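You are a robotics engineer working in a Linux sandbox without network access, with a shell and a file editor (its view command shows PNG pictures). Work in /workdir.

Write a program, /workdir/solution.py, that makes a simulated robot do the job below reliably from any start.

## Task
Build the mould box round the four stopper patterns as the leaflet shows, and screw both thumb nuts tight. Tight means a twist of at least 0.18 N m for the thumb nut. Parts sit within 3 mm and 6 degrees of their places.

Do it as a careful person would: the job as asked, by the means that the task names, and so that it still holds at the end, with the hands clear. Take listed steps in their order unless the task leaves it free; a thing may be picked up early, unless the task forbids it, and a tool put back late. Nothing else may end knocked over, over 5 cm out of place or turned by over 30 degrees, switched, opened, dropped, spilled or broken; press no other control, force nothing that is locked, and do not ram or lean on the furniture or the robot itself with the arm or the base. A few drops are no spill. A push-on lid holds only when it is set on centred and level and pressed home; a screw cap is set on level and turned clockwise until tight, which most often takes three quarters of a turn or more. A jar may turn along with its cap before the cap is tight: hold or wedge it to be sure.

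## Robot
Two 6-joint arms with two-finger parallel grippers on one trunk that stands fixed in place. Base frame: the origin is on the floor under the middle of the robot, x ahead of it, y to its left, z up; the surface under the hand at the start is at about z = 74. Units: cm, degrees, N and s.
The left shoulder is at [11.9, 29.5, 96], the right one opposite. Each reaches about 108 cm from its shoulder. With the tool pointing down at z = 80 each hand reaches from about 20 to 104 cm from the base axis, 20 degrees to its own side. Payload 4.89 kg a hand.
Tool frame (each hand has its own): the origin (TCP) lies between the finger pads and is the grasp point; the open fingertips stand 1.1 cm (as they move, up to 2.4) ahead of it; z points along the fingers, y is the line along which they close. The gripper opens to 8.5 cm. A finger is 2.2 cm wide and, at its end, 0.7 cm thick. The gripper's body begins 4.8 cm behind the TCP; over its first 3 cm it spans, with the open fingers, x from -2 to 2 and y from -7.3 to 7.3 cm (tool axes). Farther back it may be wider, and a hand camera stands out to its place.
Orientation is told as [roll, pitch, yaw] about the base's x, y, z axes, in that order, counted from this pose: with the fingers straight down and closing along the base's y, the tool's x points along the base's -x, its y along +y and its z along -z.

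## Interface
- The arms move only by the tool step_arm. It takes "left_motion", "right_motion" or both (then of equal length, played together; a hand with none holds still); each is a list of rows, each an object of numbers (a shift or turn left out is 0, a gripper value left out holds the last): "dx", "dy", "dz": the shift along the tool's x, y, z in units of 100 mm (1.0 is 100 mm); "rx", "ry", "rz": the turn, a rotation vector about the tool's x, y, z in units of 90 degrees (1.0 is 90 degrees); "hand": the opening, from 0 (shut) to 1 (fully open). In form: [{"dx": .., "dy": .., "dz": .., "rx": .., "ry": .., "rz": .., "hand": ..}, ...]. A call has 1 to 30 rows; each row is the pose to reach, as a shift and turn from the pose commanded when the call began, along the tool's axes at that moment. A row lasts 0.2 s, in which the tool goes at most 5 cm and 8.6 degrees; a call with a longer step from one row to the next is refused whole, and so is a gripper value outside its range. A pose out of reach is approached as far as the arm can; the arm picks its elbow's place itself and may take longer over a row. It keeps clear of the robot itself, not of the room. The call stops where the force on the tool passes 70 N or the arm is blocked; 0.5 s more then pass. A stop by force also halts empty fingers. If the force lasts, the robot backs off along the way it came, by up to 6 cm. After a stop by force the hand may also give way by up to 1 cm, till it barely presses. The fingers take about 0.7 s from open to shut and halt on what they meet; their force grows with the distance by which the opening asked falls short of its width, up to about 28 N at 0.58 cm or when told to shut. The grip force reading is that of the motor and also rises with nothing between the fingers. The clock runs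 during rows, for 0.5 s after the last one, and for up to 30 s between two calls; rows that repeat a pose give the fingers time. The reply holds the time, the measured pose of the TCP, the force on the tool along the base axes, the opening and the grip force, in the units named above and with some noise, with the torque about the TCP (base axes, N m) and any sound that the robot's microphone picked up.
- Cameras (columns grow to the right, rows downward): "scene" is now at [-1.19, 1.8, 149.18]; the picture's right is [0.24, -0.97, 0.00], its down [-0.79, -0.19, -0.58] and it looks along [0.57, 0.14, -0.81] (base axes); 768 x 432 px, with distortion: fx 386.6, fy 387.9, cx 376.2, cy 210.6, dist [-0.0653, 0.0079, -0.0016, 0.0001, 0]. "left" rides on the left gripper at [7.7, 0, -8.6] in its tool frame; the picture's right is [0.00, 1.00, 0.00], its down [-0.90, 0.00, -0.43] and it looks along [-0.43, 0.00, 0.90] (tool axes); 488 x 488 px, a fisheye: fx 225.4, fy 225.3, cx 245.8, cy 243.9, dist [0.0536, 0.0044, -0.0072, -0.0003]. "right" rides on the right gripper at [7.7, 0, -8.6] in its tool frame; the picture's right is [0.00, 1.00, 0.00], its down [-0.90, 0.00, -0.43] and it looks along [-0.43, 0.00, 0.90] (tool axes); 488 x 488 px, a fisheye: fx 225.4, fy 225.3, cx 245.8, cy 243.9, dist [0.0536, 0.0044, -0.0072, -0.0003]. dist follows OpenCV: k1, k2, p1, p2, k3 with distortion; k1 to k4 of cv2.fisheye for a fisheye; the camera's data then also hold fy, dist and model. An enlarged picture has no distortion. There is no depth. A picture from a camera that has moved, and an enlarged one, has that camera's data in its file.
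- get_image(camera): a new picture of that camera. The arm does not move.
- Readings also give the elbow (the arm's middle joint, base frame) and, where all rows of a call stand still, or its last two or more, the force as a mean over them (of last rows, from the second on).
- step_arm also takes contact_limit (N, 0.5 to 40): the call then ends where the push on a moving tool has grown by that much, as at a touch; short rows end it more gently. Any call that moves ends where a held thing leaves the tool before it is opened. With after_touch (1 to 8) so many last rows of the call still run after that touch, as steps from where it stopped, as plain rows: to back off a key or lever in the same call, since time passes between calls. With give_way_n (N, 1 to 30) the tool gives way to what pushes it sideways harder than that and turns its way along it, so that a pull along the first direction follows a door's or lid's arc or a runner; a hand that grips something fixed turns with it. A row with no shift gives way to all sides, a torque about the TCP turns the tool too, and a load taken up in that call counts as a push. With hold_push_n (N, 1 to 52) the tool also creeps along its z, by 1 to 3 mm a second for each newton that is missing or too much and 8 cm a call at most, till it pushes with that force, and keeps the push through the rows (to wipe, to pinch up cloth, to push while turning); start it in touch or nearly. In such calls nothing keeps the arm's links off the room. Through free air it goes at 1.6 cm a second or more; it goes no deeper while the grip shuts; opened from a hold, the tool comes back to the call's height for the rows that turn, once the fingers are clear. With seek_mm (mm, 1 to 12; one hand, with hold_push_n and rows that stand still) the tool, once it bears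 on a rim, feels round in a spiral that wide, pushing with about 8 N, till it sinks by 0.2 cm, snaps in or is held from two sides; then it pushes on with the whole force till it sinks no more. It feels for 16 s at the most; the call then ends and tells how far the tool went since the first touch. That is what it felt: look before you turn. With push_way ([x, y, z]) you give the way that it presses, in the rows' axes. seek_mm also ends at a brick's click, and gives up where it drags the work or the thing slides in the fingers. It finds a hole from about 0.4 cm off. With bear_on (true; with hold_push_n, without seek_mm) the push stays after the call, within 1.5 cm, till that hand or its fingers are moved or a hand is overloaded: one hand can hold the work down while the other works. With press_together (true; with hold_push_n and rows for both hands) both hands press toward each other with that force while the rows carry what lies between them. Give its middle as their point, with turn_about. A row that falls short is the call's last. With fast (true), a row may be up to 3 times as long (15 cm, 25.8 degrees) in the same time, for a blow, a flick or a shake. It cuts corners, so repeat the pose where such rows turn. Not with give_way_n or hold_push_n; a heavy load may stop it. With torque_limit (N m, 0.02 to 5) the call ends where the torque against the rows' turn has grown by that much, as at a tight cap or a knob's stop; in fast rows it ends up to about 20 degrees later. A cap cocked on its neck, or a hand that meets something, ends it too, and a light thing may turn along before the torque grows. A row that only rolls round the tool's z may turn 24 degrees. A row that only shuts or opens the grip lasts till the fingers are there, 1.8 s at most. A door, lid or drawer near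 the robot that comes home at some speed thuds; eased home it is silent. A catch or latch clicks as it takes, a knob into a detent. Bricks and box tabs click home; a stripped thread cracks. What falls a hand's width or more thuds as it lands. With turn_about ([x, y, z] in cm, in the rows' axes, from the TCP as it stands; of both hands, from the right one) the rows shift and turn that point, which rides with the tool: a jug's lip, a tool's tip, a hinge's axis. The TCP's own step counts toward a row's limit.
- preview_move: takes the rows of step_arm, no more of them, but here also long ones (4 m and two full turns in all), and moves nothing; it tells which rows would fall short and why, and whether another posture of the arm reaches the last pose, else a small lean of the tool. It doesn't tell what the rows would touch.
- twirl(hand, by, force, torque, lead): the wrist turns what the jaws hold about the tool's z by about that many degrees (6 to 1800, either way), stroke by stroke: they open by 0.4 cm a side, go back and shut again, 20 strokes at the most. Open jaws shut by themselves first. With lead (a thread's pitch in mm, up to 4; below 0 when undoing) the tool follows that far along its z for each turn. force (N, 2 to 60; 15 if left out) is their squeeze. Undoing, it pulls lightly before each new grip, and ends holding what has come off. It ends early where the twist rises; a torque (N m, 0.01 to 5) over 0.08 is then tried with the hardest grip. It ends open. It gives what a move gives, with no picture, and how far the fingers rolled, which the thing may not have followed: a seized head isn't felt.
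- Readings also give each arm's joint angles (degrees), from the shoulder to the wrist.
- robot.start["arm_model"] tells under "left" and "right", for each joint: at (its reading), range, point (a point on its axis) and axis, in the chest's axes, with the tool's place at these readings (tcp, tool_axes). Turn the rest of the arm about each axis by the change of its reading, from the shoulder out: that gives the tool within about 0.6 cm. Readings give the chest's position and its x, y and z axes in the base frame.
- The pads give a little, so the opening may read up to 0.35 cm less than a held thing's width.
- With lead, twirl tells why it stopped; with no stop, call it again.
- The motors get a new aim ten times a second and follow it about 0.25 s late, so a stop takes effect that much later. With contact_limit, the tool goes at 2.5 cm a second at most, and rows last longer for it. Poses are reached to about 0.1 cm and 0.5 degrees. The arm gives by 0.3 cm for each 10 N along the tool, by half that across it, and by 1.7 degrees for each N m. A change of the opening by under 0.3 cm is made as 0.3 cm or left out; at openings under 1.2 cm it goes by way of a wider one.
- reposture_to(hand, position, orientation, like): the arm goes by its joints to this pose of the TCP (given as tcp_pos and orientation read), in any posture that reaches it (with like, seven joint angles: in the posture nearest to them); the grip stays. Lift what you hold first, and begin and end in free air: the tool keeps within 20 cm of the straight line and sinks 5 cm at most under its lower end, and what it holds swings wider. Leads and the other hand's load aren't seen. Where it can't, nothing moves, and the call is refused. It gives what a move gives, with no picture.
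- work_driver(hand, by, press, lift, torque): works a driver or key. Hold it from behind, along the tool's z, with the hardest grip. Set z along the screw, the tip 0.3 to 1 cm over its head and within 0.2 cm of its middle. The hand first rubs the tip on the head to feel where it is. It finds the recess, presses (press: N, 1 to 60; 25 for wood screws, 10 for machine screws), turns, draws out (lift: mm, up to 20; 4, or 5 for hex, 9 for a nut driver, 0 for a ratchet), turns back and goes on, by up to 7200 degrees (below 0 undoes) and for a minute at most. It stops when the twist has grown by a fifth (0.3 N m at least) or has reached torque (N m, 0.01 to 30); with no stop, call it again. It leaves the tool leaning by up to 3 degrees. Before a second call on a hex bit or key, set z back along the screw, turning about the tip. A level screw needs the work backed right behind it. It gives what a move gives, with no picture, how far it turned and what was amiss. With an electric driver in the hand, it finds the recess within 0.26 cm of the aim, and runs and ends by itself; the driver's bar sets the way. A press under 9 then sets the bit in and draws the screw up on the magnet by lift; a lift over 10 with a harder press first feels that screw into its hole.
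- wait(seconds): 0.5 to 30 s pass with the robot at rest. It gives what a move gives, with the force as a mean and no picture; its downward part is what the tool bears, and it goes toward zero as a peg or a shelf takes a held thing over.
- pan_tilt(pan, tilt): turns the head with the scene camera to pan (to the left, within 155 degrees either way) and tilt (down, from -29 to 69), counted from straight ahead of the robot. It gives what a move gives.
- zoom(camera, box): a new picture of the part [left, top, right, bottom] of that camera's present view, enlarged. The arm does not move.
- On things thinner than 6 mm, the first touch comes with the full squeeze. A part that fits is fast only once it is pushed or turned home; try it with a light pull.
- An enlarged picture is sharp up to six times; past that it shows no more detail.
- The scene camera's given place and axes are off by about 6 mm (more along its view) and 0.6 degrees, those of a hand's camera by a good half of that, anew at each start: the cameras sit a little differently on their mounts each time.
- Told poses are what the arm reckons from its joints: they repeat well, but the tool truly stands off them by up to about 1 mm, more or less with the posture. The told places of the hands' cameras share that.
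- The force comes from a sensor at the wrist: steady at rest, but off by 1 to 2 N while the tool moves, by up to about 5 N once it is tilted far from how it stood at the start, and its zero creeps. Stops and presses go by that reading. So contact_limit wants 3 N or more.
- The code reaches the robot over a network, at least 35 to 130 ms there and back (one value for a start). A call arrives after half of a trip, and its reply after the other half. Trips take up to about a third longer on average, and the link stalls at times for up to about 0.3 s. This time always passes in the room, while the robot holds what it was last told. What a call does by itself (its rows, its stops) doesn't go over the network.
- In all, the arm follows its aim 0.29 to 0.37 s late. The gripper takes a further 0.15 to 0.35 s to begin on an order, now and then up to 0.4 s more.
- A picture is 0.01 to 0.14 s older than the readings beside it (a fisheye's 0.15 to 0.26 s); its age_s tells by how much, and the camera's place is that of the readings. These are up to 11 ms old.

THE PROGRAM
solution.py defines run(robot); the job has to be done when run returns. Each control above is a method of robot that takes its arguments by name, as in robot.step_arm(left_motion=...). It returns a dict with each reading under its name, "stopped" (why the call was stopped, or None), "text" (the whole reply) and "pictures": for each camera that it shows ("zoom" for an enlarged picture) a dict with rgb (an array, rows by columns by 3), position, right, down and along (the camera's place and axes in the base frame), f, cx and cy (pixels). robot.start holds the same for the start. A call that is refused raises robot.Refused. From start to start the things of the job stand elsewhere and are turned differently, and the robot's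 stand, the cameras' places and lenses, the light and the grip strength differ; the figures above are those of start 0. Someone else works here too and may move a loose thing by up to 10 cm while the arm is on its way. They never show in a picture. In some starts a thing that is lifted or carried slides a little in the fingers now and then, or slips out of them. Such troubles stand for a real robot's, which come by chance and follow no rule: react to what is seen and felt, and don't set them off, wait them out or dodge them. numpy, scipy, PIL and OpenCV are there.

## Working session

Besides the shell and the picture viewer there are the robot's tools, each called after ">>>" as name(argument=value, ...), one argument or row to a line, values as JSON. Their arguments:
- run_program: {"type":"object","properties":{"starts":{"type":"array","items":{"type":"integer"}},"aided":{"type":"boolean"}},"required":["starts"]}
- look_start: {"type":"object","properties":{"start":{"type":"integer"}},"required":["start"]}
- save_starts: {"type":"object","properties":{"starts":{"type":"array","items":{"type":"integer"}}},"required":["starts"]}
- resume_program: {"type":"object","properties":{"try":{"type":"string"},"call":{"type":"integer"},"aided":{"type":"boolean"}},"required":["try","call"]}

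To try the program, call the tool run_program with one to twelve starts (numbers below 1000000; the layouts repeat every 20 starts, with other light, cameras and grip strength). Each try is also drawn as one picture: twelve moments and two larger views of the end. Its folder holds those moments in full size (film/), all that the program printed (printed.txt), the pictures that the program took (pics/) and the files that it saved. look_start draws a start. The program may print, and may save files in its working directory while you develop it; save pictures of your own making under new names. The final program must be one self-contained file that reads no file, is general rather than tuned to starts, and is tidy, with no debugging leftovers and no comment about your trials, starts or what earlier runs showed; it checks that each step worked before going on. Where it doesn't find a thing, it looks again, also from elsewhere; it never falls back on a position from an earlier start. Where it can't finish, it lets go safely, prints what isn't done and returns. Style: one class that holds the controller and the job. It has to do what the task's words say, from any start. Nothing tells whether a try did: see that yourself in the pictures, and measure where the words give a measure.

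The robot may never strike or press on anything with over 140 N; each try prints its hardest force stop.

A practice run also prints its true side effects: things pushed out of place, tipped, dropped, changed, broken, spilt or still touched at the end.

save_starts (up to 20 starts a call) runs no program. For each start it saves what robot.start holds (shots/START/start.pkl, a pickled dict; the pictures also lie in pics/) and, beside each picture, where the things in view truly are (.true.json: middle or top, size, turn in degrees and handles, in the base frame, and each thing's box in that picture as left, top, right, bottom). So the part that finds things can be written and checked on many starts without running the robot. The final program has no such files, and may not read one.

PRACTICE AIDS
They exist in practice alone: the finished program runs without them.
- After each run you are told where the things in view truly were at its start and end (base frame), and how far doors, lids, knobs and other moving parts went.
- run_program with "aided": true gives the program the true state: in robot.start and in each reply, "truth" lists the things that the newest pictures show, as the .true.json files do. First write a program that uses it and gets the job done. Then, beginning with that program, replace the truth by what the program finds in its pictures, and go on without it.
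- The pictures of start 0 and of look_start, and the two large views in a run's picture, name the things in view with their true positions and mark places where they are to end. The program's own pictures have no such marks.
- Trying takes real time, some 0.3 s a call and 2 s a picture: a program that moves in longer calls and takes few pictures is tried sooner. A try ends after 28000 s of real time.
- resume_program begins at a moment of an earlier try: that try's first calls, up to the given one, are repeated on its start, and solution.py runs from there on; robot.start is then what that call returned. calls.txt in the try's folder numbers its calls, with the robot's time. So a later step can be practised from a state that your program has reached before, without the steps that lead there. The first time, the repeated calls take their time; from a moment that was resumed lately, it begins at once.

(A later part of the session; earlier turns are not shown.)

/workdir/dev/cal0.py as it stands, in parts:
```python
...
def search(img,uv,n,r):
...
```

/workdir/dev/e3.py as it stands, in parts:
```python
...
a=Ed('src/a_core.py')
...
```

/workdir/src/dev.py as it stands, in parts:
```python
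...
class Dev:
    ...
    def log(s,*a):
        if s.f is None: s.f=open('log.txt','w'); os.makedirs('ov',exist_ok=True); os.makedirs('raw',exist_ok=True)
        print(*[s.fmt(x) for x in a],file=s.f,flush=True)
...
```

>>> run_program(
  starts=[1,3,6,7,8,11,12,13,14,16,18,19],
)

```text
start 1: the program ran to its end; ended at 2590 s after 1503 calls; force stops 0; side effects: none; picture: runs/013_start1/film.png
truly, at the start (base frame, cm): mould box base middle [72.5, 7.9, 78.8], turned -99.0 degrees; ball stopper pattern middle [63.8, -17.0, 76.2], turned -6.0 degrees; faceted stopper pattern middle [76.6, -14.1, 76.2], turned -30.0 degrees; pointed stopper pattern middle [93.9, -19.4, 76.5], turned -101.0 degrees; drum stopper pattern middle [67.3, -9.7, 76.0], turned 86.0 degrees; locating dome middle [87.7, -11.6, 74.9], turned 137.0 degrees; locating dome middle [69.9, -30.7, 74.9], turned -149.0 degrees; locating dome middle [55.3, -0.1, 74.9], turned -90.0 degrees; locating dome middle [68.5, -22.3, 74.9], turned -168.0 degrees; corner post middle [89.9, 28.1, 77.5], turned -91.0 degrees; corner post middle [86.6, 23.0, 77.5], turned -56.0 degrees; corner post middle [57.3, 16.3, 77.5], turned 52.0 degrees; corner post middle [86.8, 40.9, 77.5], turned 166.0 degrees; long wall middle [64.7, 33.6, 77.5], turned -65.0 degrees; long wall middle [68.7, 35.5, 77.5], turned -65.0 degrees; short wall middle [70.7, 41.7, 77.5], turned -65.0 degrees
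truly, at the end (base frame, cm): mould box base middle [72.5, 7.9, 78.8], turned -99.0 degrees; ball stopper pattern middle [63.8, -17.0, 76.2], turned -6.0 degrees; faceted stopper pattern middle [76.6, -14.1, 76.2], turned -30.0 degrees; pointed stopper pattern middle [49.8, 9.0, 75.3], turned -74.0 degrees; drum stopper pattern middle [71.6, 2.9, 77.8], turned 121.0 degrees; locating dome middle [61.8, 1.4, 74.7], turned -36.0 degrees; locating dome middle [68.3, -5.9, 74.7], turned 1.0 degrees; locating dome middle [70.3, 11.7, 76.7], turned -69.0 degrees; locating dome middle [69.3, 5.0, 76.7], turned -112.0 degrees; corner post middle [77.9, 15.6, 78.3], turned -99.0 degrees; corner post middle [75.3, -1.1, 78.3], turned -98.0 degrees; corner post middle [67.0, 0.2, 78.3], turned 82.0 degrees; corner post middle [69.6, 17.0, 78.3], turned 171.0 degrees; long wall middle [76.6, 7.2, 78.8], turned -99.0 degrees; long wall middle [68.3, 8.6, 78.8], turned -99.0 degrees; short wall middle [73.8, 16.3, 78.8], turned -9.0 degrees
gave up too much went wrong in one step
gave up the locating dome slipped out of the fingers
gave up no long wall was found
gave up no clamp bar was found
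gave up the thumb nut slipped out of the fingers
Not done: 1 x pointed pattern, 1 x faceted pattern, 1 x ball pattern, 3 x locating dome, 1 x long wall, 1 x clamp bar, 1 x thumb nut, tightening the thumb nuts

start 3: the program ran to its end; ended at 2907 s after 1535 calls; force stops 0; side effects: none; picture: runs/013_start3/film.png
truly, at the start (base frame, cm): mould box base middle [59.6, 10.8, 78.8], turned -90.0 degrees; ball stopper pattern middle [57.9, -31.1, 76.2], turned -151.0 degrees; faceted stopper pattern middle [52.3, -8.0, 76.2], turned -11.0 degrees; pointed stopper pattern middle [37.2, 3.6, 76.5], turned 1.0 degrees; drum stopper pattern middle [45.8, -13.2, 76.0], turned 24.0 degrees; locating dome middle [46.6, 9.6, 74.9], turned -125.0 degrees; locating dome middle [40.5, -13.0, 74.9], turned 2.0 degrees; locating dome middle [40.3, 10.7, 74.9], turned -16.0 degrees; locating dome middle [57.4, -6.2, 74.9], turned -109.0 degrees; corner post middle [43.4, 31.8, 77.5], turned -89.0 degrees; corner post middle [72.9, 24.6, 77.5], turned -25.0 degrees; corner post middle [39.2, 19.6, 77.5], turned -39.0 degrees; corner post middle [84.8, 46.9, 77.5], turned -104.0 degrees; long wall middle [55.1, 41.3, 77.5], turned -86.0 degrees; long wall middle [59.5, 41.6, 77.5], turned -86.0 degrees; short wall middle [63.6, 46.7, 77.5], turned -86.0 degrees
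truly, at the end (base frame, cm): mould box base middle [59.5, 10.8, 78.8], turned -90.0 degrees; ball stopper pattern middle [59.5, 15.8, 78.0], turned -76.0 degrees; faceted stopper pattern middle [59.5, 12.5, 78.0], turned -90.0 degrees; pointed stopper pattern middle [59.5, 9.0, 78.3], turned -62.0 degrees; drum stopper pattern middle [59.5, 6.0, 77.9], turned 116.0 degrees; locating dome middle [56.8, 7.4, 76.7], turned -94.0 degrees; locating dome middle [62.2, 14.2, 76.7], turned -28.0 degrees; locating dome middle [56.7, 14.1, 76.7], turned 14.0 degrees; locating dome middle [62.2, 7.3, 76.7], turned -130.0 degrees; corner post middle [63.8, 1.4, 78.6], turned -90.0 degrees; corner post middle [63.6, 19.3, 78.3], turned 0.0 degrees; corner post middle [55.3, 1.3, 78.6], turned 0.0 degrees; corner post middle [55.3, 19.3, 78.3], turned -90.0 degrees; long wall middle [60.4, 27.8, 74.2], turned -171.0 degrees; long wall middle [63.7, 10.7, 78.8], turned 90.0 degrees; short wall middle [59.8, 4.2, 78.6], turned -172.0 degrees
gave up the left hand met something
gave up no clamp bar was found
gave up no funnel was found
Not done: 1 x long wall, 1 x short wall, 1 x clamp bar, 1 x funnel

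start 6: the program ran to its end; ended at 3366 s after 1799 calls; force stops 1, the hardest at 97 N; side effects: none; picture: runs/013_start6/film.png
truly, at the start (base frame, cm): mould box base middle [55.0, 17.5, 78.8], turned -156.0 degrees; ball stopper pattern middle [52.0, 1.1, 76.2], turned 147.0 degrees; faceted stopper pattern middle [49.6, -24.5, 76.2], turned -103.0 degrees; pointed stopper pattern middle [65.9, 1.9, 76.5], turned 22.0 degrees; drum stopper pattern middle [59.7, -18.6, 76.0], turned 64.0 degrees; locating dome middle [57.3, -14.3, 74.9], turned -118.0 degrees; locating dome middle [56.3, -26.2, 74.9], turned 165.0 degrees; locating dome middle [82.9, -16.0, 74.9], turned 150.0 degrees; locating dome middle [84.1, -12.2, 74.9], turned -138.0 degrees; corner post middle [50.2, 40.1, 77.5], turned -76.0 degrees; corner post middle [78.4, 41.8, 77.5], turned -174.0 degrees; corner post middle [85.8, 47.6, 77.5], turned -12.0 degrees; corner post middle [35.5, 22.6, 77.5], turned -45.0 degrees; long wall middle [57.8, 43.4, 77.5], turned -93.0 degrees; long wall middle [62.2, 43.2, 77.5], turned -93.0 degrees; short wall middle [66.8, 47.8, 77.5], turned -93.0 degrees
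truly, at the end (base frame, cm): mould box base middle [54.9, 17.6, 78.8], turned -156.0 degrees; ball stopper pattern middle [59.6, 19.7, 78.0], turned -19.0 degrees; faceted stopper pattern middle [59.6, 17.5, 77.1], turned -87.0 degrees; pointed stopper pattern middle [53.3, 16.8, 78.3], turned 77.0 degrees; drum stopper pattern middle [50.2, 15.5, 77.8], turned 133.0 degrees; locating dome middle [56.9, 21.4, 76.7], turned -144.0 degrees; locating dome middle [50.7, 18.6, 76.7], turned -81.0 degrees; locating dome middle [52.9, 13.7, 76.7], turned -111.0 degrees; locating dome middle [61.9, 3.0, 74.9], turned -1.0 degrees; corner post middle [60.9, 25.0, 78.3], turned -66.0 degrees; corner post middle [45.4, 17.9, 78.3], turned -66.0 degrees; corner post middle [48.9, 10.2, 78.3], turned -156.0 degrees; corner post middle [64.4, 17.2, 78.3], turned 24.0 degrees; long wall middle [43.9, 30.0, 77.0], turned 180.0 degrees; long wall middle [56.6, 13.7, 78.8], turned -156.0 degrees; short wall middle [66.8, 47.8, 77.5], turned -93.0 degrees
gave up the left hand met something
gave up the left hand met something
gave up the long wall did not go home
gave up the left hand met something
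gave up the left hand met something
gave up the left hand met something
Not done: 1 x faceted pattern, 1 x locating dome, 2 x long wall, 2 x short wall, 1 x clamp bar, 2 x thumb nut, 1 x funnel, tightening the thumb nuts

start 7: the program ran to its end; ended at 2302 s after 1286 calls; force stops 0; side effects: st head0 tipped; st head0 was pushed out of place; picture: runs/013_start7/film.png
truly, at the start (base frame, cm): mould box base middle [52.3, 5.5, 78.8], turned 89.0 degrees; ball stopper pattern middle [66.0, -39.6, 76.2], turned -157.0 degrees; faceted stopper pattern middle [58.5, -19.2, 76.2], turned -129.0 degrees; pointed stopper pattern middle [79.2, -17.3, 76.5], turned -59.0 degrees; drum stopper pattern middle [61.3, -31.4, 76.0], turned 156.0 degrees; locating dome middle [80.4, -29.3, 74.9], turned 141.0 degrees; locating dome middle [43.3, -31.2, 74.9], turned -139.0 degrees; locating dome middle [42.2, -0.5, 74.9], turned -54.0 degrees; locating dome middle [77.5, -10.6, 74.9], turned 103.0 degrees; corner post middle [44.7, 28.9, 77.5], turned -87.0 degrees; corner post middle [63.0, 14.7, 77.5], turned 6.0 degrees; corner post middle [63.2, 49.8, 77.5], turned 71.0 degrees; corner post middle [89.9, 30.2, 77.5], turned 26.0 degrees; long wall middle [58.1, 31.7, 77.5], turned -88.0 degrees; long wall middle [62.5, 31.8, 77.5], turned -88.0 degrees; short wall middle [66.7, 36.7, 77.5], turned -88.0 degrees
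truly, at the end (base frame, cm): mould box base middle [52.2, 5.4, 78.8], turned 89.0 degrees; ball stopper pattern middle [52.1, 0.3, 78.0], turned -69.0 degrees; faceted stopper pattern middle [52.2, 3.7, 78.0], turned -46.0 degrees; pointed stopper pattern middle [52.3, 7.2, 78.3], turned 32.0 degrees; drum stopper pattern middle [52.4, 10.5, 77.8], turned -115.0 degrees; locating dome middle [54.8, 2.0, 76.7], turned 139.0 degrees; locating dome middle [55.0, 8.8, 76.7], turned -141.0 degrees; locating dome middle [49.6, 8.9, 76.7], turned -56.0 degrees; locating dome middle [49.4, 2.1, 76.7], turned 87.0 degrees; corner post middle [56.7, 13.9, 78.3], turned 0.0 degrees; corner post middle [48.3, 14.0, 78.3], turned -1.0 degrees; corner post middle [47.9, -2.9, 78.3], turned 89.0 degrees; corner post middle [56.3, -3.1, 78.3], turned 88.0 degrees; long wall middle [55.8, 19.0, 75.8], turned 167.0 degrees; long wall middle [77.1, -6.0, 74.2], turned 90.0 degrees; short wall middle [66.7, 36.7, 77.5], turned -88.0 degrees
gave up the fingers missed the long wall
gave up no clamp bar was found
gave up the thumb nut is not where it was
gave up no funnel was found
Not done: 2 x long wall, 2 x short wall, 1 x clamp bar, 1 x thumb nut, 1 x funnel, tightening the thumb nuts

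start 8: the program ran to its end; ended at 1876 s after 1135 calls; force stops 0; side effects: none; picture: runs/013_start8/film.png
truly, at the start (base frame, cm): mould box base middle [54.1, -5.4, 78.8], turned -157.0 degrees; ball stopper pattern middle [80.4, -36.6, 76.2], turned 166.0 degrees; faceted stopper pattern middle [53.5, -44.7, 76.2], turned 13.0 degrees; pointed stopper pattern middle [44.3, -32.6, 76.5], turned -47.0 degrees; drum stopper pattern middle [48.8, -27.0, 76.0], turned 152.0 degrees; locating dome middle [81.8, -29.5, 74.9], turned -55.0 degrees; locating dome middle [53.2, -28.8, 74.9], turned -169.0 degrees; locating dome middle [59.5, -27.8, 74.9], turned 2.0 degrees; locating dome middle [71.5, -6.5, 74.9], turned 88.0 degrees; corner post middle [73.4, 44.4, 77.5], turned -53.0 degrees; corner post middle [69.3, 26.0, 77.5], turned 155.0 degrees; corner post middle [74.3, 37.6, 77.5], turned 121.0 degrees; corner post middle [69.6, 17.3, 77.5], turned 170.0 degrees; long wall middle [49.9, 24.0, 77.5], turned -68.0 degrees; long wall middle [54.0, 25.7, 77.5], turned -68.0 degrees; short wall middle [56.3, 31.8, 77.5], turned -68.0 degrees
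truly, at the end (base frame, cm): mould box base middle [54.0, -5.3, 78.8], turned -157.0 degrees; ball stopper pattern middle [58.7, -3.4, 78.0], turned -128.0 degrees; faceted stopper pattern middle [55.6, -4.7, 78.0], turned 68.0 degrees; pointed stopper pattern middle [52.5, -6.0, 78.3], turned -24.0 degrees; drum stopper pattern middle [49.3, -7.3, 77.8], turned 174.0 degrees; locating dome middle [52.0, -9.1, 76.7], turned -154.0 degrees; locating dome middle [56.1, -1.5, 76.7], turned -56.0 degrees; locating dome middle [58.2, -6.5, 76.7], turned -140.0 degrees; locating dome middle [49.9, -4.1, 76.7], turned -173.0 degrees; corner post middle [44.6, -4.8, 78.3], turned -67.0 degrees; corner post middle [60.2, 1.8, 78.3], turned 113.0 degrees; corner post middle [70.9, 30.5, 77.5], turned 107.0 degrees; corner post middle [58.4, 7.3, 77.5], turned 144.0 degrees; long wall middle [55.7, -9.2, 78.8], turned 23.0 degrees; long wall middle [52.4, -1.5, 78.8], turned 23.0 degrees; short wall middle [61.9, -2.1, 78.8], turned -67.0 degrees
gave up the corner post slipped out of the fingers
gave up no long wall was found
gave up no thumb nut was found
Not done: 2 x corner post, 1 x long wall, 1 x short wall, 1 x thumb nut, tightening the thumb nuts

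start 11: the program ran to its end; ended at 3286 s after 1697 calls; force stops 0; side effects: none; picture: runs/013_start11/film.png
truly, at the start (base frame, cm): mould box base middle [68.9, 11.0, 78.8], turned -97.0 degrees; ball stopper pattern middle [78.0, -13.5, 76.2], turned -104.0 degrees; faceted stopper pattern middle [50.8, 4.5, 76.2], turned 39.0 degrees; pointed stopper pattern middle [68.8, -8.8, 76.5], turned 42.0 degrees; drum stopper pattern middle [91.2, -25.9, 76.0], turned -173.0 degrees; locating dome middle [67.2, -27.8, 74.9], turned 158.0 degrees; locating dome middle [71.0, -29.1, 74.9], turned -103.0 degrees; locating dome middle [67.2, -18.8, 74.9], turned 172.0 degrees; corner post middle [85.3, 46.2, 77.5], turned -117.0 degrees; corner post middle [84.9, 36.3, 77.5], turned 30.0 degrees; corner post middle [52.7, 22.0, 77.5], turned -82.0 degrees; corner post middle [56.0, 31.9, 77.5], turned 109.0 degrees; long wall middle [63.9, 36.2, 77.5], turned -84.0 degrees; long wall middle [68.3, 36.6, 77.5], turned -84.0 degrees; short wall middle [72.2, 41.9, 77.5], turned -84.0 degrees; short wall middle [73.1, 32.3, 77.5], turned -84.0 degrees
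truly, at the end (base frame, cm): mould box base middle [68.8, 11.0, 78.8], turned -97.0 degrees; ball stopper pattern middle [69.5, 16.0, 78.0], turned -146.0 degrees; faceted stopper pattern middle [69.0, 12.7, 78.1], turned -8.0 degrees; pointed stopper pattern middle [68.6, 9.2, 78.3], turned 40.0 degrees; drum stopper pattern middle [68.1, 5.9, 77.8], turned -147.0 degrees; locating dome middle [66.5, 14.7, 76.7], turned 146.0 degrees; locating dome middle [65.7, 8.0, 76.7], turned -111.0 degrees; locating dome middle [71.0, 7.3, 76.7], turned 148.0 degrees; corner post middle [85.3, 46.2, 77.5], turned -117.0 degrees; corner post middle [52.9, 6.1, 77.5], turned -30.0 degrees; corner post middle [63.7, 0.6, 76.8], turned 108.0 degrees; corner post middle [65.8, 19.9, 78.3], turned 83.0 degrees; long wall middle [77.7, 9.7, 76.2], turned 81.0 degrees; long wall middle [72.4, 11.4, 77.9], turned 82.0 degrees; short wall middle [68.0, 3.4, 78.7], turned 172.0 degrees; short wall middle [67.9, 2.4, 78.8], turned -8.0 degrees
gave up the left hand met something
gave up no long wall was found
gave up the left hand met something
gave up no funnel was found
Not done: 3 x corner post, 2 x long wall, 2 x short wall, 1 x clamp bar, 1 x funnel

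start 12: the program ran to its end; ended at 3956 s after 2033 calls; force stops 0; side effects: none; picture: runs/013_start12/film.png
truly, at the start (base frame, cm): mould box base middle [47.9, 7.9, 78.8], turned -8.0 degrees; ball stopper pattern middle [84.7, -22.8, 76.2], turned -41.0 degrees; faceted stopper pattern middle [37.7, -33.0, 76.2], turned 140.0 degrees; pointed stopper pattern middle [60.4, -17.3, 76.5], turned -141.0 degrees; drum stopper pattern middle [57.4, -9.2, 76.0], turned 7.0 degrees; locating dome middle [61.6, -9.0, 74.9], turned -71.0 degrees; locating dome middle [66.4, -0.1, 74.9], turned -63.0 degrees; locating dome middle [46.3, -22.0, 74.9], turned -45.0 degrees; locating dome middle [63.2, -36.8, 74.9], turned 168.0 degrees; corner post middle [73.5, 26.1, 77.5], turned 147.0 degrees; corner post middle [80.3, 42.6, 77.5], turned 28.0 degrees; corner post middle [67.3, 41.6, 77.5], turned -116.0 degrees; corner post middle [59.9, -4.5, 77.5], turned 159.0 degrees; long wall middle [52.4, 40.2, 77.5], turned -83.0 degrees; long wall middle [56.7, 40.7, 77.5], turned -83.0 degrees; short wall middle [60.5, 46.0, 77.5], turned -83.0 degrees
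truly, at the end (base frame, cm): mould box base middle [47.9, 7.9, 78.8], turned -8.0 degrees; ball stopper pattern middle [42.8, 8.6, 78.0], turned -94.0 degrees; faceted stopper pattern middle [46.3, 8.1, 78.0], turned -143.0 degrees; pointed stopper pattern middle [49.6, 7.6, 78.3], turned -163.0 degrees; drum stopper pattern middle [52.9, 7.2, 77.8], turned -31.0 degrees; locating dome middle [50.9, -19.9, 74.7], turned -27.0 degrees; locating dome middle [51.6, 10.1, 76.7], turned -71.0 degrees; locating dome middle [44.2, 5.6, 76.7], turned 17.0 degrees; locating dome middle [50.9, 4.7, 76.7], turned -116.0 degrees; corner post middle [55.8, 2.6, 78.3], turned 173.0 degrees; corner post middle [38.9, 4.8, 78.3], turned -8.0 degrees; corner post middle [56.9, 10.9, 78.3], turned -98.0 degrees; corner post middle [61.6, -0.3, 75.0], turned 159.0 degrees; long wall middle [44.1, 24.1, 77.0], turned -180.0 degrees; long wall middle [49.1, 15.0, 75.8], turned -176.0 degrees; short wall middle [60.5, 46.0, 77.5], turned -83.0 degrees
gave up the locating dome slipped out of the fingers
gave up the corner post is not where it was
gave up the long wall did not go home
gave up no clamp bar was found
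gave up too much went wrong in one step
Not done: 1 x locating dome, 1 x corner post, 2 x long wall, 2 x short wall, 1 x clamp bar, 1 x funnel

start 13: the program ran to its end; ended at 3125 s after 1805 calls; force stops 0; side effects: none; picture: runs/013_start13/film.png
truly, at the start (base frame, cm): mould box base middle [70.2, 4.9, 78.8], turned -89.0 degrees; ball stopper pattern middle [94.4, -32.7, 76.2], turned 30.0 degrees; faceted stopper pattern middle [73.5, -13.6, 76.2], turned 106.0 degrees; pointed stopper pattern middle [81.3, -19.8, 76.5], turned 136.0 degrees; drum stopper pattern middle [52.1, 4.8, 76.0], turned 165.0 degrees; locating dome middle [80.4, -37.2, 74.9], turned -153.0 degrees; locating dome middle [53.8, -32.7, 74.9], turned 60.0 degrees; locating dome middle [66.0, -20.9, 74.9], turned 36.0 degrees; locating dome middle [73.4, -29.7, 74.9], turned 78.0 degrees; corner post middle [89.9, 41.6, 77.5], turned 84.0 degrees; corner post middle [54.0, 11.7, 77.5], turned -62.0 degrees; corner post middle [79.0, 43.0, 77.5], turned 165.0 degrees; corner post middle [52.1, 24.8, 77.5], turned -170.0 degrees; long wall middle [65.1, 36.0, 77.5], turned -88.0 degrees; long wall middle [69.4, 36.2, 77.5], turned -88.0 degrees; short wall middle [73.7, 41.1, 77.5], turned -88.0 degrees
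truly, at the end (base frame, cm): mould box base middle [70.8, 4.7, 78.8], turned -88.0 degrees; ball stopper pattern middle [70.6, 9.8, 78.0], turned -117.0 degrees; faceted stopper pattern middle [70.8, 6.4, 78.0], turned 137.0 degrees; pointed stopper pattern middle [70.8, 3.0, 78.3], turned -176.0 degrees; drum stopper pattern middle [71.0, -0.4, 77.8], turned 138.0 degrees; locating dome middle [68.2, 1.2, 76.7], turned -76.0 degrees; locating dome middle [65.4, 0.3, 76.7], turned 62.0 degrees; locating dome middle [68.0, 8.0, 76.7], turned 35.0 degrees; locating dome middle [73.6, 1.4, 76.7], turned 165.0 degrees; corner post middle [66.3, 13.0, 78.3], turned 92.0 degrees; corner post middle [75.3, -3.7, 78.3], turned 3.0 degrees; corner post middle [74.7, 13.4, 78.3], turned -178.0 degrees; corner post middle [66.9, -4.0, 78.3], turned -178.0 degrees; long wall middle [66.6, 4.6, 78.8], turned 92.0 degrees; long wall middle [75.0, 4.9, 78.8], turned 92.0 degrees; short wall middle [66.8, 18.9, 75.5], turned -132.0 degrees
gave up no locating dome was found
gave up the fingers missed the short wall
gave up no clamp bar was found
gave up too much went wrong in one step
gave up too much went wrong in one step
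Not done: 1 x locating dome, 1 x short wall, 1 x clamp bar, 2 x thumb nut, 1 x funnel, tightening the thumb nuts

start 14: the program ran to its end; ended at 4171 s after 2362 calls; force stops 0; side effects: none; picture: runs/013_start14/film.png
truly, at the start (base frame, cm): mould box base middle [57.6, 3.8, 78.8], turned -92.0 degrees; ball stopper pattern middle [70.2, -21.0, 76.2], turned 51.0 degrees; faceted stopper pattern middle [58.8, -16.2, 76.2], turned -173.0 degrees; pointed stopper pattern middle [52.7, -15.9, 76.5], turned -150.0 degrees; drum stopper pattern middle [47.4, -20.0, 76.0], turned 19.0 degrees; locating dome middle [47.3, -8.0, 74.9], turned -132.0 degrees; locating dome middle [80.5, -17.7, 74.9], turned -145.0 degrees; locating dome middle [63.4, -21.8, 74.9], turned -163.0 degrees; locating dome middle [59.1, -22.4, 74.9], turned 60.0 degrees; corner post middle [77.0, 37.5, 77.5], turned 69.0 degrees; corner post middle [88.9, 34.0, 77.5], turned 58.0 degrees; corner post middle [72.3, 45.4, 77.5], turned -134.0 degrees; corner post middle [35.7, 13.9, 77.5], turned -83.0 degrees; long wall middle [51.9, 29.0, 77.5], turned -88.0 degrees; long wall middle [56.3, 29.1, 77.5], turned -88.0 degrees; short wall middle [60.5, 34.1, 77.5], turned -88.0 degrees
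truly, at the end (base frame, cm): mould box base middle [57.5, 3.8, 78.8], turned -92.0 degrees; ball stopper pattern middle [57.6, 8.9, 78.0], turned 10.0 degrees; faceted stopper pattern middle [56.0, 14.0, 77.1], turned -111.0 degrees; pointed stopper pattern middle [57.4, 2.0, 78.3], turned -45.0 degrees; drum stopper pattern middle [57.3, -1.3, 77.8], turned -59.0 degrees; locating dome middle [54.9, 7.3, 76.7], turned -134.0 degrees; locating dome middle [60.0, 0.4, 76.7], turned -71.0 degrees; locating dome middle [54.6, 0.5, 76.7], turned -91.0 degrees; locating dome middle [60.3, 7.2, 76.7], turned -114.0 degrees; corner post middle [72.7, 32.1, 75.0], turned 150.0 degrees; corner post middle [61.4, -5.9, 78.5], turned 178.0 degrees; corner post middle [53.0, -5.7, 78.5], turned 178.0 degrees; corner post middle [53.5, 12.4, 78.3], turned -92.0 degrees; long wall middle [54.1, 28.2, 77.6], turned -88.0 degrees; long wall middle [56.6, 29.1, 77.5], turned -88.0 degrees; short wall middle [42.7, -3.2, 74.2], turned -151.0 degrees
gave up the left hand met something
gave up the corner post is not where it was
gave up the fingers missed the long wall
gave up no clamp bar was found
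gave up too much went wrong in one step
Not done: 1 x faceted pattern, 1 x corner post, 2 x long wall, 1 x short wall, 1 x clamp bar, 1 x funnel

start 16: the program ran to its end; ended at 2694 s after 1391 calls; force stops 0; side effects: none; picture: runs/013_start16/film.png
truly, at the start (base frame, cm): mould box base middle [64.5, 7.0, 78.8], turned -175.0 degrees; ball stopper pattern middle [60.0, -6.8, 76.2], turned -55.0 degrees; faceted stopper pattern middle [57.7, -15.8, 76.2], turned 119.0 degrees; pointed stopper pattern middle [63.9, -22.4, 76.5], turned -27.0 degrees; drum stopper pattern middle [52.7, -28.2, 76.0], turned 52.0 degrees; locating dome middle [76.5, -19.2, 74.9], turned -105.0 degrees; locating dome middle [87.8, -32.9, 74.9], turned -88.0 degrees; locating dome middle [89.0, -24.8, 74.9], turned 32.0 degrees; locating dome middle [88.2, -19.6, 74.9], turned 22.0 degrees; corner post middle [93.1, 33.7, 77.5], turned -54.0 degrees; corner post middle [76.7, 45.1, 77.5], turned 19.0 degrees; corner post middle [54.4, 20.5, 77.5], turned 141.0 degrees; corner post middle [64.3, 24.3, 77.5], turned 105.0 degrees; long wall middle [68.8, 27.0, 77.5], turned -90.0 degrees; long wall middle [73.2, 27.0, 77.5], turned -90.0 degrees; short wall middle [77.6, 31.8, 77.5], turned -90.0 degrees
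truly, at the end (base frame, cm): mould box base middle [64.5, 7.0, 78.8], turned -175.0 degrees; ball stopper pattern middle [69.5, 7.4, 78.0], turned -66.0 degrees; faceted stopper pattern middle [66.1, 7.1, 78.0], turned 139.0 degrees; pointed stopper pattern middle [62.7, 6.9, 78.3], turned 75.0 degrees; drum stopper pattern middle [59.4, 6.6, 77.8], turned 57.0 degrees; locating dome middle [60.9, 9.4, 76.7], turned -11.0 degrees; locating dome middle [67.7, 10.0, 76.7], turned 6.0 degrees; locating dome middle [61.3, 4.0, 76.7], turned 67.0 degrees; locating dome middle [68.1, 4.6, 76.7], turned 117.0 degrees; corner post middle [50.0, 21.0, 77.5], turned -90.0 degrees; corner post middle [76.7, 45.1, 77.5], turned 19.0 degrees; corner post middle [72.6, 11.8, 78.3], turned -176.0 degrees; corner post middle [55.6, 7.0, 76.8], turned -15.0 degrees; long wall middle [64.9, 2.8, 78.8], turned 4.0 degrees; long wall middle [68.0, 19.9, 76.0], turned -33.0 degrees; short wall middle [77.6, 31.8, 77.5], turned -90.0 degrees
gave up the left hand met something
gave up the short wall did not go home
gave up no clamp bar was found
gave up no funnel was found
Not done: 3 x corner post, 1 x long wall, 2 x short wall, 1 x clamp bar, 1 x funnel

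start 18: the program ran to its end; ended at 2848 s after 1525 calls; force stops 0; side effects: st head0 tipped; st head0 was pushed out of place; picture: runs/013_start18/film.png
truly, at the start (base frame, cm): mould box base middle [62.1, 0.3, 78.8], turned 81.0 degrees; ball stopper pattern middle [73.8, -41.2, 76.2], turned -99.0 degrees; faceted stopper pattern middle [72.1, -31.6, 76.2], turned 107.0 degrees; pointed stopper pattern middle [50.4, -19.2, 76.5], turned -110.0 degrees; drum stopper pattern middle [92.1, -25.2, 76.0], turned 146.0 degrees; locating dome middle [73.4, -22.5, 74.9], turned 146.0 degrees; locating dome middle [81.0, -18.7, 74.9], turned -118.0 degrees; locating dome middle [68.0, -26.8, 74.9], turned -35.0 degrees; locating dome middle [72.4, -16.6, 74.9], turned -149.0 degrees; corner post middle [53.1, 22.9, 77.5], turned 101.0 degrees; corner post middle [80.9, 20.1, 77.5], turned 145.0 degrees; corner post middle [95.4, 40.2, 77.5], turned 170.0 degrees; corner post middle [88.0, 26.0, 77.5], turned -107.0 degrees; long wall middle [62.7, 27.9, 77.5], turned -95.0 degrees; long wall middle [67.1, 27.5, 77.5], turned -95.0 degrees; short wall middle [71.9, 31.9, 77.5], turned -95.0 degrees
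truly, at the end (base frame, cm): mould box base middle [62.0, 0.3, 78.8], turned 81.0 degrees; ball stopper pattern middle [61.2, -4.8, 78.0], turned -33.0 degrees; faceted stopper pattern middle [61.7, -1.4, 78.0], turned -144.0 degrees; pointed stopper pattern middle [62.3, 1.9, 78.3], turned -44.0 degrees; drum stopper pattern middle [95.2, -22.2, 75.3], turned 132.0 degrees; locating dome middle [58.8, -2.7, 76.7], turned 132.0 degrees; locating dome middle [65.1, 3.2, 76.7], turned 169.0 degrees; locating dome middle [59.8, 4.0, 76.7], turned -44.0 degrees; locating dome middle [64.1, -3.5, 76.7], turned -25.0 degrees; corner post middle [59.2, 9.3, 78.3], turned 81.0 degrees; corner post middle [55.7, -4.1, 76.8], turned 13.0 degrees; corner post middle [95.4, 40.2, 77.5], turned 170.0 degrees; corner post middle [88.0, 26.0, 77.5], turned -107.0 degrees; long wall middle [65.1, -0.4, 78.0], turned 85.0 degrees; long wall middle [70.2, -1.1, 75.4], turned 82.0 degrees; short wall middle [60.6, -9.1, 78.6], turned 174.0 degrees
gave up the drum pattern is not where it was
gave up the left hand met something
gave up no long wall was found
gave up no clamp bar was found
gave up the fingers missed the funnel
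Not done: 1 x drum pattern, 3 x corner post, 2 x long wall, 1 x short wall, 1 x clamp bar, 1 x funnel

start 19: the program ran to its end; ended at 2342 s after 1116 calls; force stops 0; side effects: st head0 tipped; st head0 was pushed out of place; picture: runs/013_start19/film.png
truly, at the start (base frame, cm): mould box base middle [62.8, 14.3, 78.8], turned 78.0 degrees; ball stopper pattern middle [42.6, 16.9, 76.2], turned -20.0 degrees; faceted stopper pattern middle [72.4, -26.5, 76.2], turned -28.0 degrees; pointed stopper pattern middle [52.7, -10.6, 76.5], turned -86.0 degrees; drum stopper pattern middle [46.4, -18.3, 76.0], turned -174.0 degrees; locating dome middle [71.6, -4.5, 74.9], turned 171.0 degrees; locating dome middle [64.3, -9.5, 74.9], turned 15.0 degrees; locating dome middle [55.5, -2.1, 74.9], turned -11.0 degrees; locating dome middle [47.1, -2.4, 74.9], turned 86.0 degrees; corner post middle [68.4, 35.8, 77.5], turned -69.0 degrees; corner post middle [76.4, 55.8, 77.5], turned 173.0 degrees; corner post middle [70.6, 45.8, 77.5], turned 37.0 degrees; corner post middle [59.7, 33.8, 77.5], turned -115.0 degrees; long wall middle [50.1, 52.2, 77.5], turned -106.0 degrees; long wall middle [54.3, 50.9, 77.5], turned -106.0 degrees; short wall middle [59.9, 54.3, 77.5], turned -106.0 degrees
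truly, at the end (base frame, cm): mould box base middle [62.7, 14.3, 78.8], turned 79.0 degrees; ball stopper pattern middle [61.7, 9.3, 78.0], turned -106.0 degrees; faceted stopper pattern middle [62.4, 12.6, 78.0], turned 79.0 degrees; pointed stopper pattern middle [63.1, 15.9, 78.3], turned -23.0 degrees; drum stopper pattern middle [63.7, 19.3, 77.8], turned -102.0 degrees; locating dome middle [66.0, 17.2, 76.7], turned -170.0 degrees; locating dome middle [64.7, 10.4, 76.7], turned 34.0 degrees; locating dome middle [59.4, 11.6, 76.7], turned 68.0 degrees; locating dome middle [60.7, 18.2, 76.7], turned 105.0 degrees; corner post middle [60.3, 23.5, 78.3], turned -102.0 degrees; corner post middle [56.9, 6.8, 78.3], turned 169.0 degrees; corner post middle [65.2, 5.2, 78.3], turned -11.0 degrees; corner post middle [68.6, 21.8, 78.3], turned -101.0 degrees; long wall middle [58.7, 15.2, 78.8], turned 78.0 degrees; long wall middle [66.9, 13.5, 78.8], turned 79.0 degrees; short wall middle [61.1, 6.0, 78.8], turned 169.0 degrees
gave up no clamp bar was found
gave up the fingers missed the funnel
Not done: 1 x clamp bar, 1 x funnel
```

```bash
cd /workdir && cat > dev/drops.py <<'EOF'
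import sys,re,glob
runs=sorted([r for a in sys.argv[1:] if not a.startswith('-') for r in glob.glob(f'runs/{a}')],key=lambda r:(r[:8],int(r.split('start')[1])))
kinds=[a[1:] for a in sys.argv[1:] if a.startswith('-')]
short=lambda s:re.sub(r'(\.\d)\d',r'\1',s)
for r in runs:
    L=open(r+'/log.txt').read().split('\n'); out=[]; cur=None; kind=''; call=0; lastplan=None
    for l in L:
        if l.startswith('   . '): call=int(l.split()[1])
        if l.startswith('====='): kind=l[6:].split(' [')[0]
        if l.startswith('DROP') or (l.startswith('TROUBLE') and cur is None and 'GIVEUP' not in l):
            cur=[kind,f'c{call}']; out.append(cur)
            if l.startswith('DROP'): cur.append('DROP'); skip=True; continue
            skip=False
        if cur is None: continue
        if l.startswith('TROUBLE'):
            if skip: skip=False; continue
            m=re.search(r"Error\(.(.*).\)",l)[1]
            cur.append('GIVEUP' if 'GIVEUP' in l else f'!{call}:'+re.sub(r'the (\w+ )?(pattern|dome|post|wall|bar|nut|funnel)|the ','',m).strip()[:22])
            if 'GIVEUP' in l: cur=None
        elif l.startswith('located'):
            m=re.search(r'\[(\d+),.*?(\d+)\] (none|(\S+) tilt (\S+) yaw (\S+))',l)
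            cur.append(f'#{m[2]}'+('none' if m[3]=='none' else short(m[4])+f't{float(m[5]):.0f}'))
        elif l.startswith('plan'):
            m=re.search(r'(left|right) (\S+) pitch (\S+) slant (\S+) edge (\S+) steps (\S+) room (\S+) cost (\S+) direct (\S+)',l)
            p=f'P({m[1][0]} p{float(m[3]):.0f} s{m[4]}{" edge" if m[5]=="True" else ""} r{float(m[7]):.1f}{" D" if m[9]=="True" else ""})'
            if p!=cur[-1]: cur.append(p)
        elif l.startswith('SLIDE'): cur.append('SLIDE')
        elif 'fit seated' in l and float(l.split()[-1])>.6: cur.append('OK'); cur=None
    print('##',r[5:])
    for c in out:
        if not kinds or any(k in c[0] for k in kinds): print('  ',' '.join(c)[:int(__import__('os').environ.get('W',420))])
EOF
python dev/drops.py '013*' -pattern
```

```text
## 013_start1
   pointed pattern c119 DROP #55[82.4,5.3,75.3]t87 #59[82.3,5.3,75.2]t85 P(l p85 s0 r1.1) SLIDE P(l p90 s0 r4.0) P(l p90 s0 r3.9) P(l p90 s0 r4.0) P(l p90 s0 r3.9) P(l p90 s0 r4.0) GIVEUP
## 013_start3
   drum pattern c95 DROP #47[58.9,5.4,78.1]t10 #51[59.0,5.5,78.2]t17 P(r p-16 s0 r1.8) SLIDE P(r p-0 s0 r3.1 D) OK
   pointed pattern c162 DROP #70[54.4,9.3,77.0]t82 #74[54.3,9.3,77.1]t84 P(l p-84 s45 r0.3) P(l p-0 s0 r2.3 D) OK
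## 013_start6
   faceted pattern c143 DROP #63[59.4,17.8,77.0]t86 #67[59.4,17.7,77.1]t84 P(l p84 s0 r0.3) P(l p-0 s0 r3.8 D) !176:left hand met somethin P(l p84 s0 r0.3) P(l p-0 s0 r4.2 D) SLIDE OK
   faceted pattern c283 !283:is not where it was #113[59.9,17.5,77.1]t88 #117[59.9,17.4,77.1]t88 P(l p88 s-45 r-0.1) !306:left hand met somethin #123[59.9,17.5,77.1]t88 #127[59.9,17.5,77.1]t88 P(r p-88 s45 r-0.1) !330:right hand met somethi #133[59.9,17.5,77.1]t89 #137[59.8,17.5,77.1]t89 P(l p89 s-45 r-0.1) !353:left hand met somethin GIVEUP
## 013_start7
   pointed pattern c143 DROP #63[52.2,7.1,78.3]t8 #67[52.2,7.2,78.3]t7 P(l p7 s0 r1.0 D) SLIDE OK
## 013_start8
   ball pattern c167 DROP #71[59.8,-5.9,77.0]t85 #75[59.8,-6.0,76.9]t84 P(r p84 s-45 r0.2) P(r p-0 s0 r5.0 D) OK
## 013_start11
   pointed pattern c119 DROP #55[48.2,12.0,75.2]t86 #59[48.2,11.9,75.2]t85 P(l p85 s-45 r0.5) P(l p-0 s0 r3.6 D) OK
   ball pattern c205 !205:is not where it was #85[75.1,-4.9,76.2]t0 #89[75.1,-4.9,76.2]t0 P(l p-0 s0 r1.6 D) OK
## 013_start12
   faceted pattern c144 DROP #63[45.9,6.3,78.0]t0 #67[45.9,6.3,78.1]t0 P(l p-0 s0 r1.2 D) OK
## 013_start13
   ball pattern c167 DROP #71[73.6,-0.0,77.0]t82 #75[73.6,-0.1,77.1]t79 P(r p-79 s30 r-0.1) SLIDE P(r p-0 s0 r6.9 D) OK
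## 013_start14
   drum pattern c95 DROP #47[56.2,-17.8,75.3]t87 #51[56.2,-17.8,75.3]t89 P(r p89 s-45 r-0.1) P(r p-0 s0 r1.6 D) OK
   drum pattern c145 DROP #66[56.4,13.3,76.9]t85 #70[56.3,13.4,77.0]t85 P(r p89 s-45 r0.8) P(r p-0 s0 r5.9 D) OK
   faceted pattern c213 DROP #89[61.5,-0.8,78.0]t1 #93[61.5,-0.9,78.1]t0 P(l p85 s-45 r-0.1) P(l p0 s0 r1.4 D) OK
   faceted pattern c259 !259:left hand met somethin #106[56.3,13.4,76.9]t84 #110[56.3,13.4,77.0]t85 P(r p-85 s45 r-0.1) !280:right hand met somethi #115[56.3,13.4,76.9]t85 #119[56.3,13.4,77.0]t85 P(l p85 s-45 r-0.1) !301:left hand met somethin #124[56.3,13.4,76.9]t85 #128[56.3,13.4,77.0]t84 P(r p-84 s45 r-0.1) !322:right hand met somethi #133[56.3,13.4,76.9]t84 #137[56.3,13.4,77.0]t84 P(l p84 s0 r-0.1) !343:left hand me
## 013_start16
   pointed pattern c119 DROP #55[60.3,-14.8,75.3]t87 #59[60.3,-14.8,75.2]t84 P(r p84 s-45 r-0.1) P(r p-0 s-30 r0.7) P(r p84 s-45 r0.5) P(r p-0 s0 r4.4 D) OK
## 013_start18
   drum pattern c167 DROP #71[94.5,-21.8,75.3]t87 #75[94.3,-21.8,75.3]t80 P(r p80 s15 r-0.1) !188:right hand met somethi #80[94.7,-22.1,75.3]t80 #84[94.7,-22.1,75.4]t80 P(r p-80 s-15 r-0.1) !205:is not where it was #89[95.0,-22.2,75.3]t80 #93[95.,-22.2,75.3]t81 P(r p-81 s-15 r-0.1) !224:is not where it was #98[95.1,-22.2,75.3]t81 #102[95.1,-22.2,75.3]t82 P(r p-82 s-15 r-0.1) !244:is not where it was GIVEUP
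## 013_start19
   faceted pattern c119 DROP #55[72.1,-25.3,76.2]t0 #59[72.0,-25.3,76.3]t0 P(r p-0 s0 r2.6 D) OK
   drum pattern c193 DROP #82[52.6,-32.3,75.3]t87 #86[52.6,-32.4,75.3]t89 P(r p89 s-45 r2.8) P(r p-0 s0 r7.2 D) OK
```

```bash
cd /workdir && W=330 python dev/drops.py '013*' -dome -post
```

```text
## 013_start1
   locating dome c426 DROP #138none #162[101.7,59.2,76.2]t90 #166none P(r p-0 s0 r2.6 D) !506:slipped out of fingers #173[68.2,-5.8,74.6]t90 #177[68.2,-5.9,74.6]t89 P(r p-0 s0 r2.2 D) !536:right hand met somethi SLIDE P(r p-0 s0 r5.0 D) SLIDE SLIDE SLIDE !599:did not go home P(r p-0 s0 r5.0 D) !615:slipped out of fingers GIVEUP
   corner post c649 DROP #221[88.0,70.2,75.0]t90 #225none #249[67.1,0.2,77.5]t0 #253[67.0,0.1,78.2]t0 P(l p-0 s0 r2.1 D) OK
## 013_start3
   locating dome c323 DROP #125[52.9,-19.9,74.8]t0 #129[53.2,-19.8,74.9]t0 P(r p-0 s0 r3.4 D) OK
## 013_start6
   locating dome c410 DROP #162[74.4,-1.7,74.6]t90 #166[74.4,-1.7,74.6]t90 P(r p-0 s0 r2.3 D) OK
   locating dome c479 !479:left hand met somethin P(l p-0 s0 r3.6 D) !500:left hand met somethin SLIDE P(l p-0 s0 r3.6 D) !521:left hand met somethin GIVEUP
   corner post c561 DROP #211[46.6,18.7,79.3]t0 #215[46.6,18.7,79.3]t0 P(l p0 s0 r1.7 D) OK
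## 013_start7
   corner post c315 DROP #122[50.6,21.2,75.0]t90 #126[50.7,21.2,74.9]t90 P(l p-0 s0 r2.5 D) OK
## 013_start8
   corner post c350 DROP #134[58.4,7.2,77.5]t0 #138[58.4,7.2,77.4]t0 P(l p-0 s0 r2.1 D) P(l p0 s0 r2.1 D) OK
   corner post c402 DROP #154[74.5,37.4,77.4]t0 #158[74.4,37.3,77.4]t0 P(l p-0 s0 r3.9 D) !429:slipped out of fingers GIVEUP
## 013_start11
   corner post c375 DROP #144[99.5,70.3,75.]t90 #148none #172none P(l p-0 s0 r3.8 D) !460:left hand met somethin SLIDE P(l p-0 s0 r4.2 D) !482:left hand met somethin P(l p-0 s0 r4.2 D) !504:left hand met somethin GIVEUP
## 013_start12
   locating dome c218 DROP #90[44.2,5.6,76.7]t1 #94[44.2,5.6,76.6]t2 P(r p-0 s0 r2.5 D)
   locating dome c243 DROP #101[52.3,-6.8,74.8]t0 #105[52.3,-6.9,74.9]t0 P(r p-0 s0 r2.7 D) OK
   locating dome c316 DROP GIVEUP
   corner post c367 !367:is not where it was #145[61.5,-0.3,75.0]t90 #149[61.4,-0.3,75.0]t90 P(l p-0 s0 r1.8 D) OK
   corner post c412 !412:left hand met somethin #162[61.5,-0.3,75.0]t90 #166[61.5,-0.3,75.0]t90 P(l p-90 s45 r-0.1) !433:left hand met somethin #171[61.5,-0.3,75.0]t90 #175[61.4,-0.3,75.0]t90 P(l p90 s-45 r-0.1) !451:is not where it was #180[61.5,-0.3,75.0]t90 #184[61.4,-0.3,75.0]t90 P(l p90 s-45 r-0.1) !469:is not where it was GIV
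## 013_start13
   locating dome c232 DROP #94[97.2,54.9,75.8]t1 #98none #122[96.7,54.3,76.1]t89 #126none P(r p-0 s0 r2.1 D) SLIDE OK
   locating dome c366 DROP #149[73.1,-21.5,74.8]t0 #153[73.1,-21.5,74.8]t0 P(r p-0 s0 r1.4 D) OK
   locating dome c466 !466:no locating dome was f #213[98.6,50.8,76.5]t92 #217none !526:no locating dome was f #241[96.7,54.2,76.1]t90 #245none !586:no locating dome was f GIVEUP
   corner post c644 DROP #268[78.4,38.2,77.5]t0 #272[78.4,38.2,77.5]t0 P(l p-0 s0 r4.5 D) !670:slipped out of fingers #279[54.1,11.5,77.5]t0 #283[54.0,11.5,77.5]t0 P(l p0 s0 r4.3 D) OK
## 013_start14
   locating dome c375 DROP #153[59.3,-25.6,74.6]t90 #157[59.3,-25.6,74.7]t90 P(r p-0 s0 r2.1 D) OK
   corner post c486 DROP #192[72.6,32.2,74.9]t90 #196[72.6,32.1,74.9]t90 P(l p-0 s0 r6.8 D) !518:left hand met somethin P(l p-0 s0 r6.8 D) OK
   corner post c616 !616:is not where it was #236[72.6,32.2,74.9]t90 #240[72.6,32.1,74.9]t90 P(l p90 s-45 r1.1) !637:is not where it was #246[72.6,32.2,74.9]t90 #250[72.6,32.2,74.9]t90 P(l p90 s-45 r1.1) !658:is not where it was GIVEUP
## 013_start16
   corner post c366 DROP #138[112.8,-59.0,75.9]t90 #142none #166[113.3,-59.3,76.2]t89 #170none P(l p-0 s0 r5.8 D) P(l p0 s0 r5.8 D) !462:left hand met somethin P(l p-0 s0 r5.1 D) !484:left hand met somethin P(l p-0 s0 r4.9 D) !506:left hand met somethin GIVEUP
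## 013_start18
   locating dome c276 DROP #118[59.,-2.7,76.6]t3 #122[58.9,-2.7,76.7]t0 P(r p-0 s0 r1.9 D) !296:is not where it was #128[84.9,-11.7,74.8]t0 #132[84.9,-11.7,74.8]t1 P(r p-0 s0 r1.8 D)
   locating dome c322 DROP #139[72.6,-19.1,74.6]t90 #143[72.6,-19.1,74.6]t90 P(r p90 s-45 r0.6) P(r p-0 s0 r5.7 D) OK
   corner post c435 DROP #178[59.2,-3.8,77.5]t102 #182[59.1,-3.8,77.7]t105 P(l p-75 s30 r-0.1) !453:is not where it was #187[59.1,-4.,78.2]t117 #191[59.0,-4.0,78.2]t117 P(l p-63 s15 r-0.1) !476:left hand met somethin #197[59.1,-3.9,78.2]t117 #201[59.0,-4.0,78.2]t117 P(l p63 s-15 r-0.1) !496:is not where it was #207[59.1,-4.0,78.1]t
## 013_start19
   corner post c425 DROP #161[59.7,33.7,77.5]t1 #165[59.7,33.7,77.4]t0 P(l p0 s0 r3.0 D) OK
```

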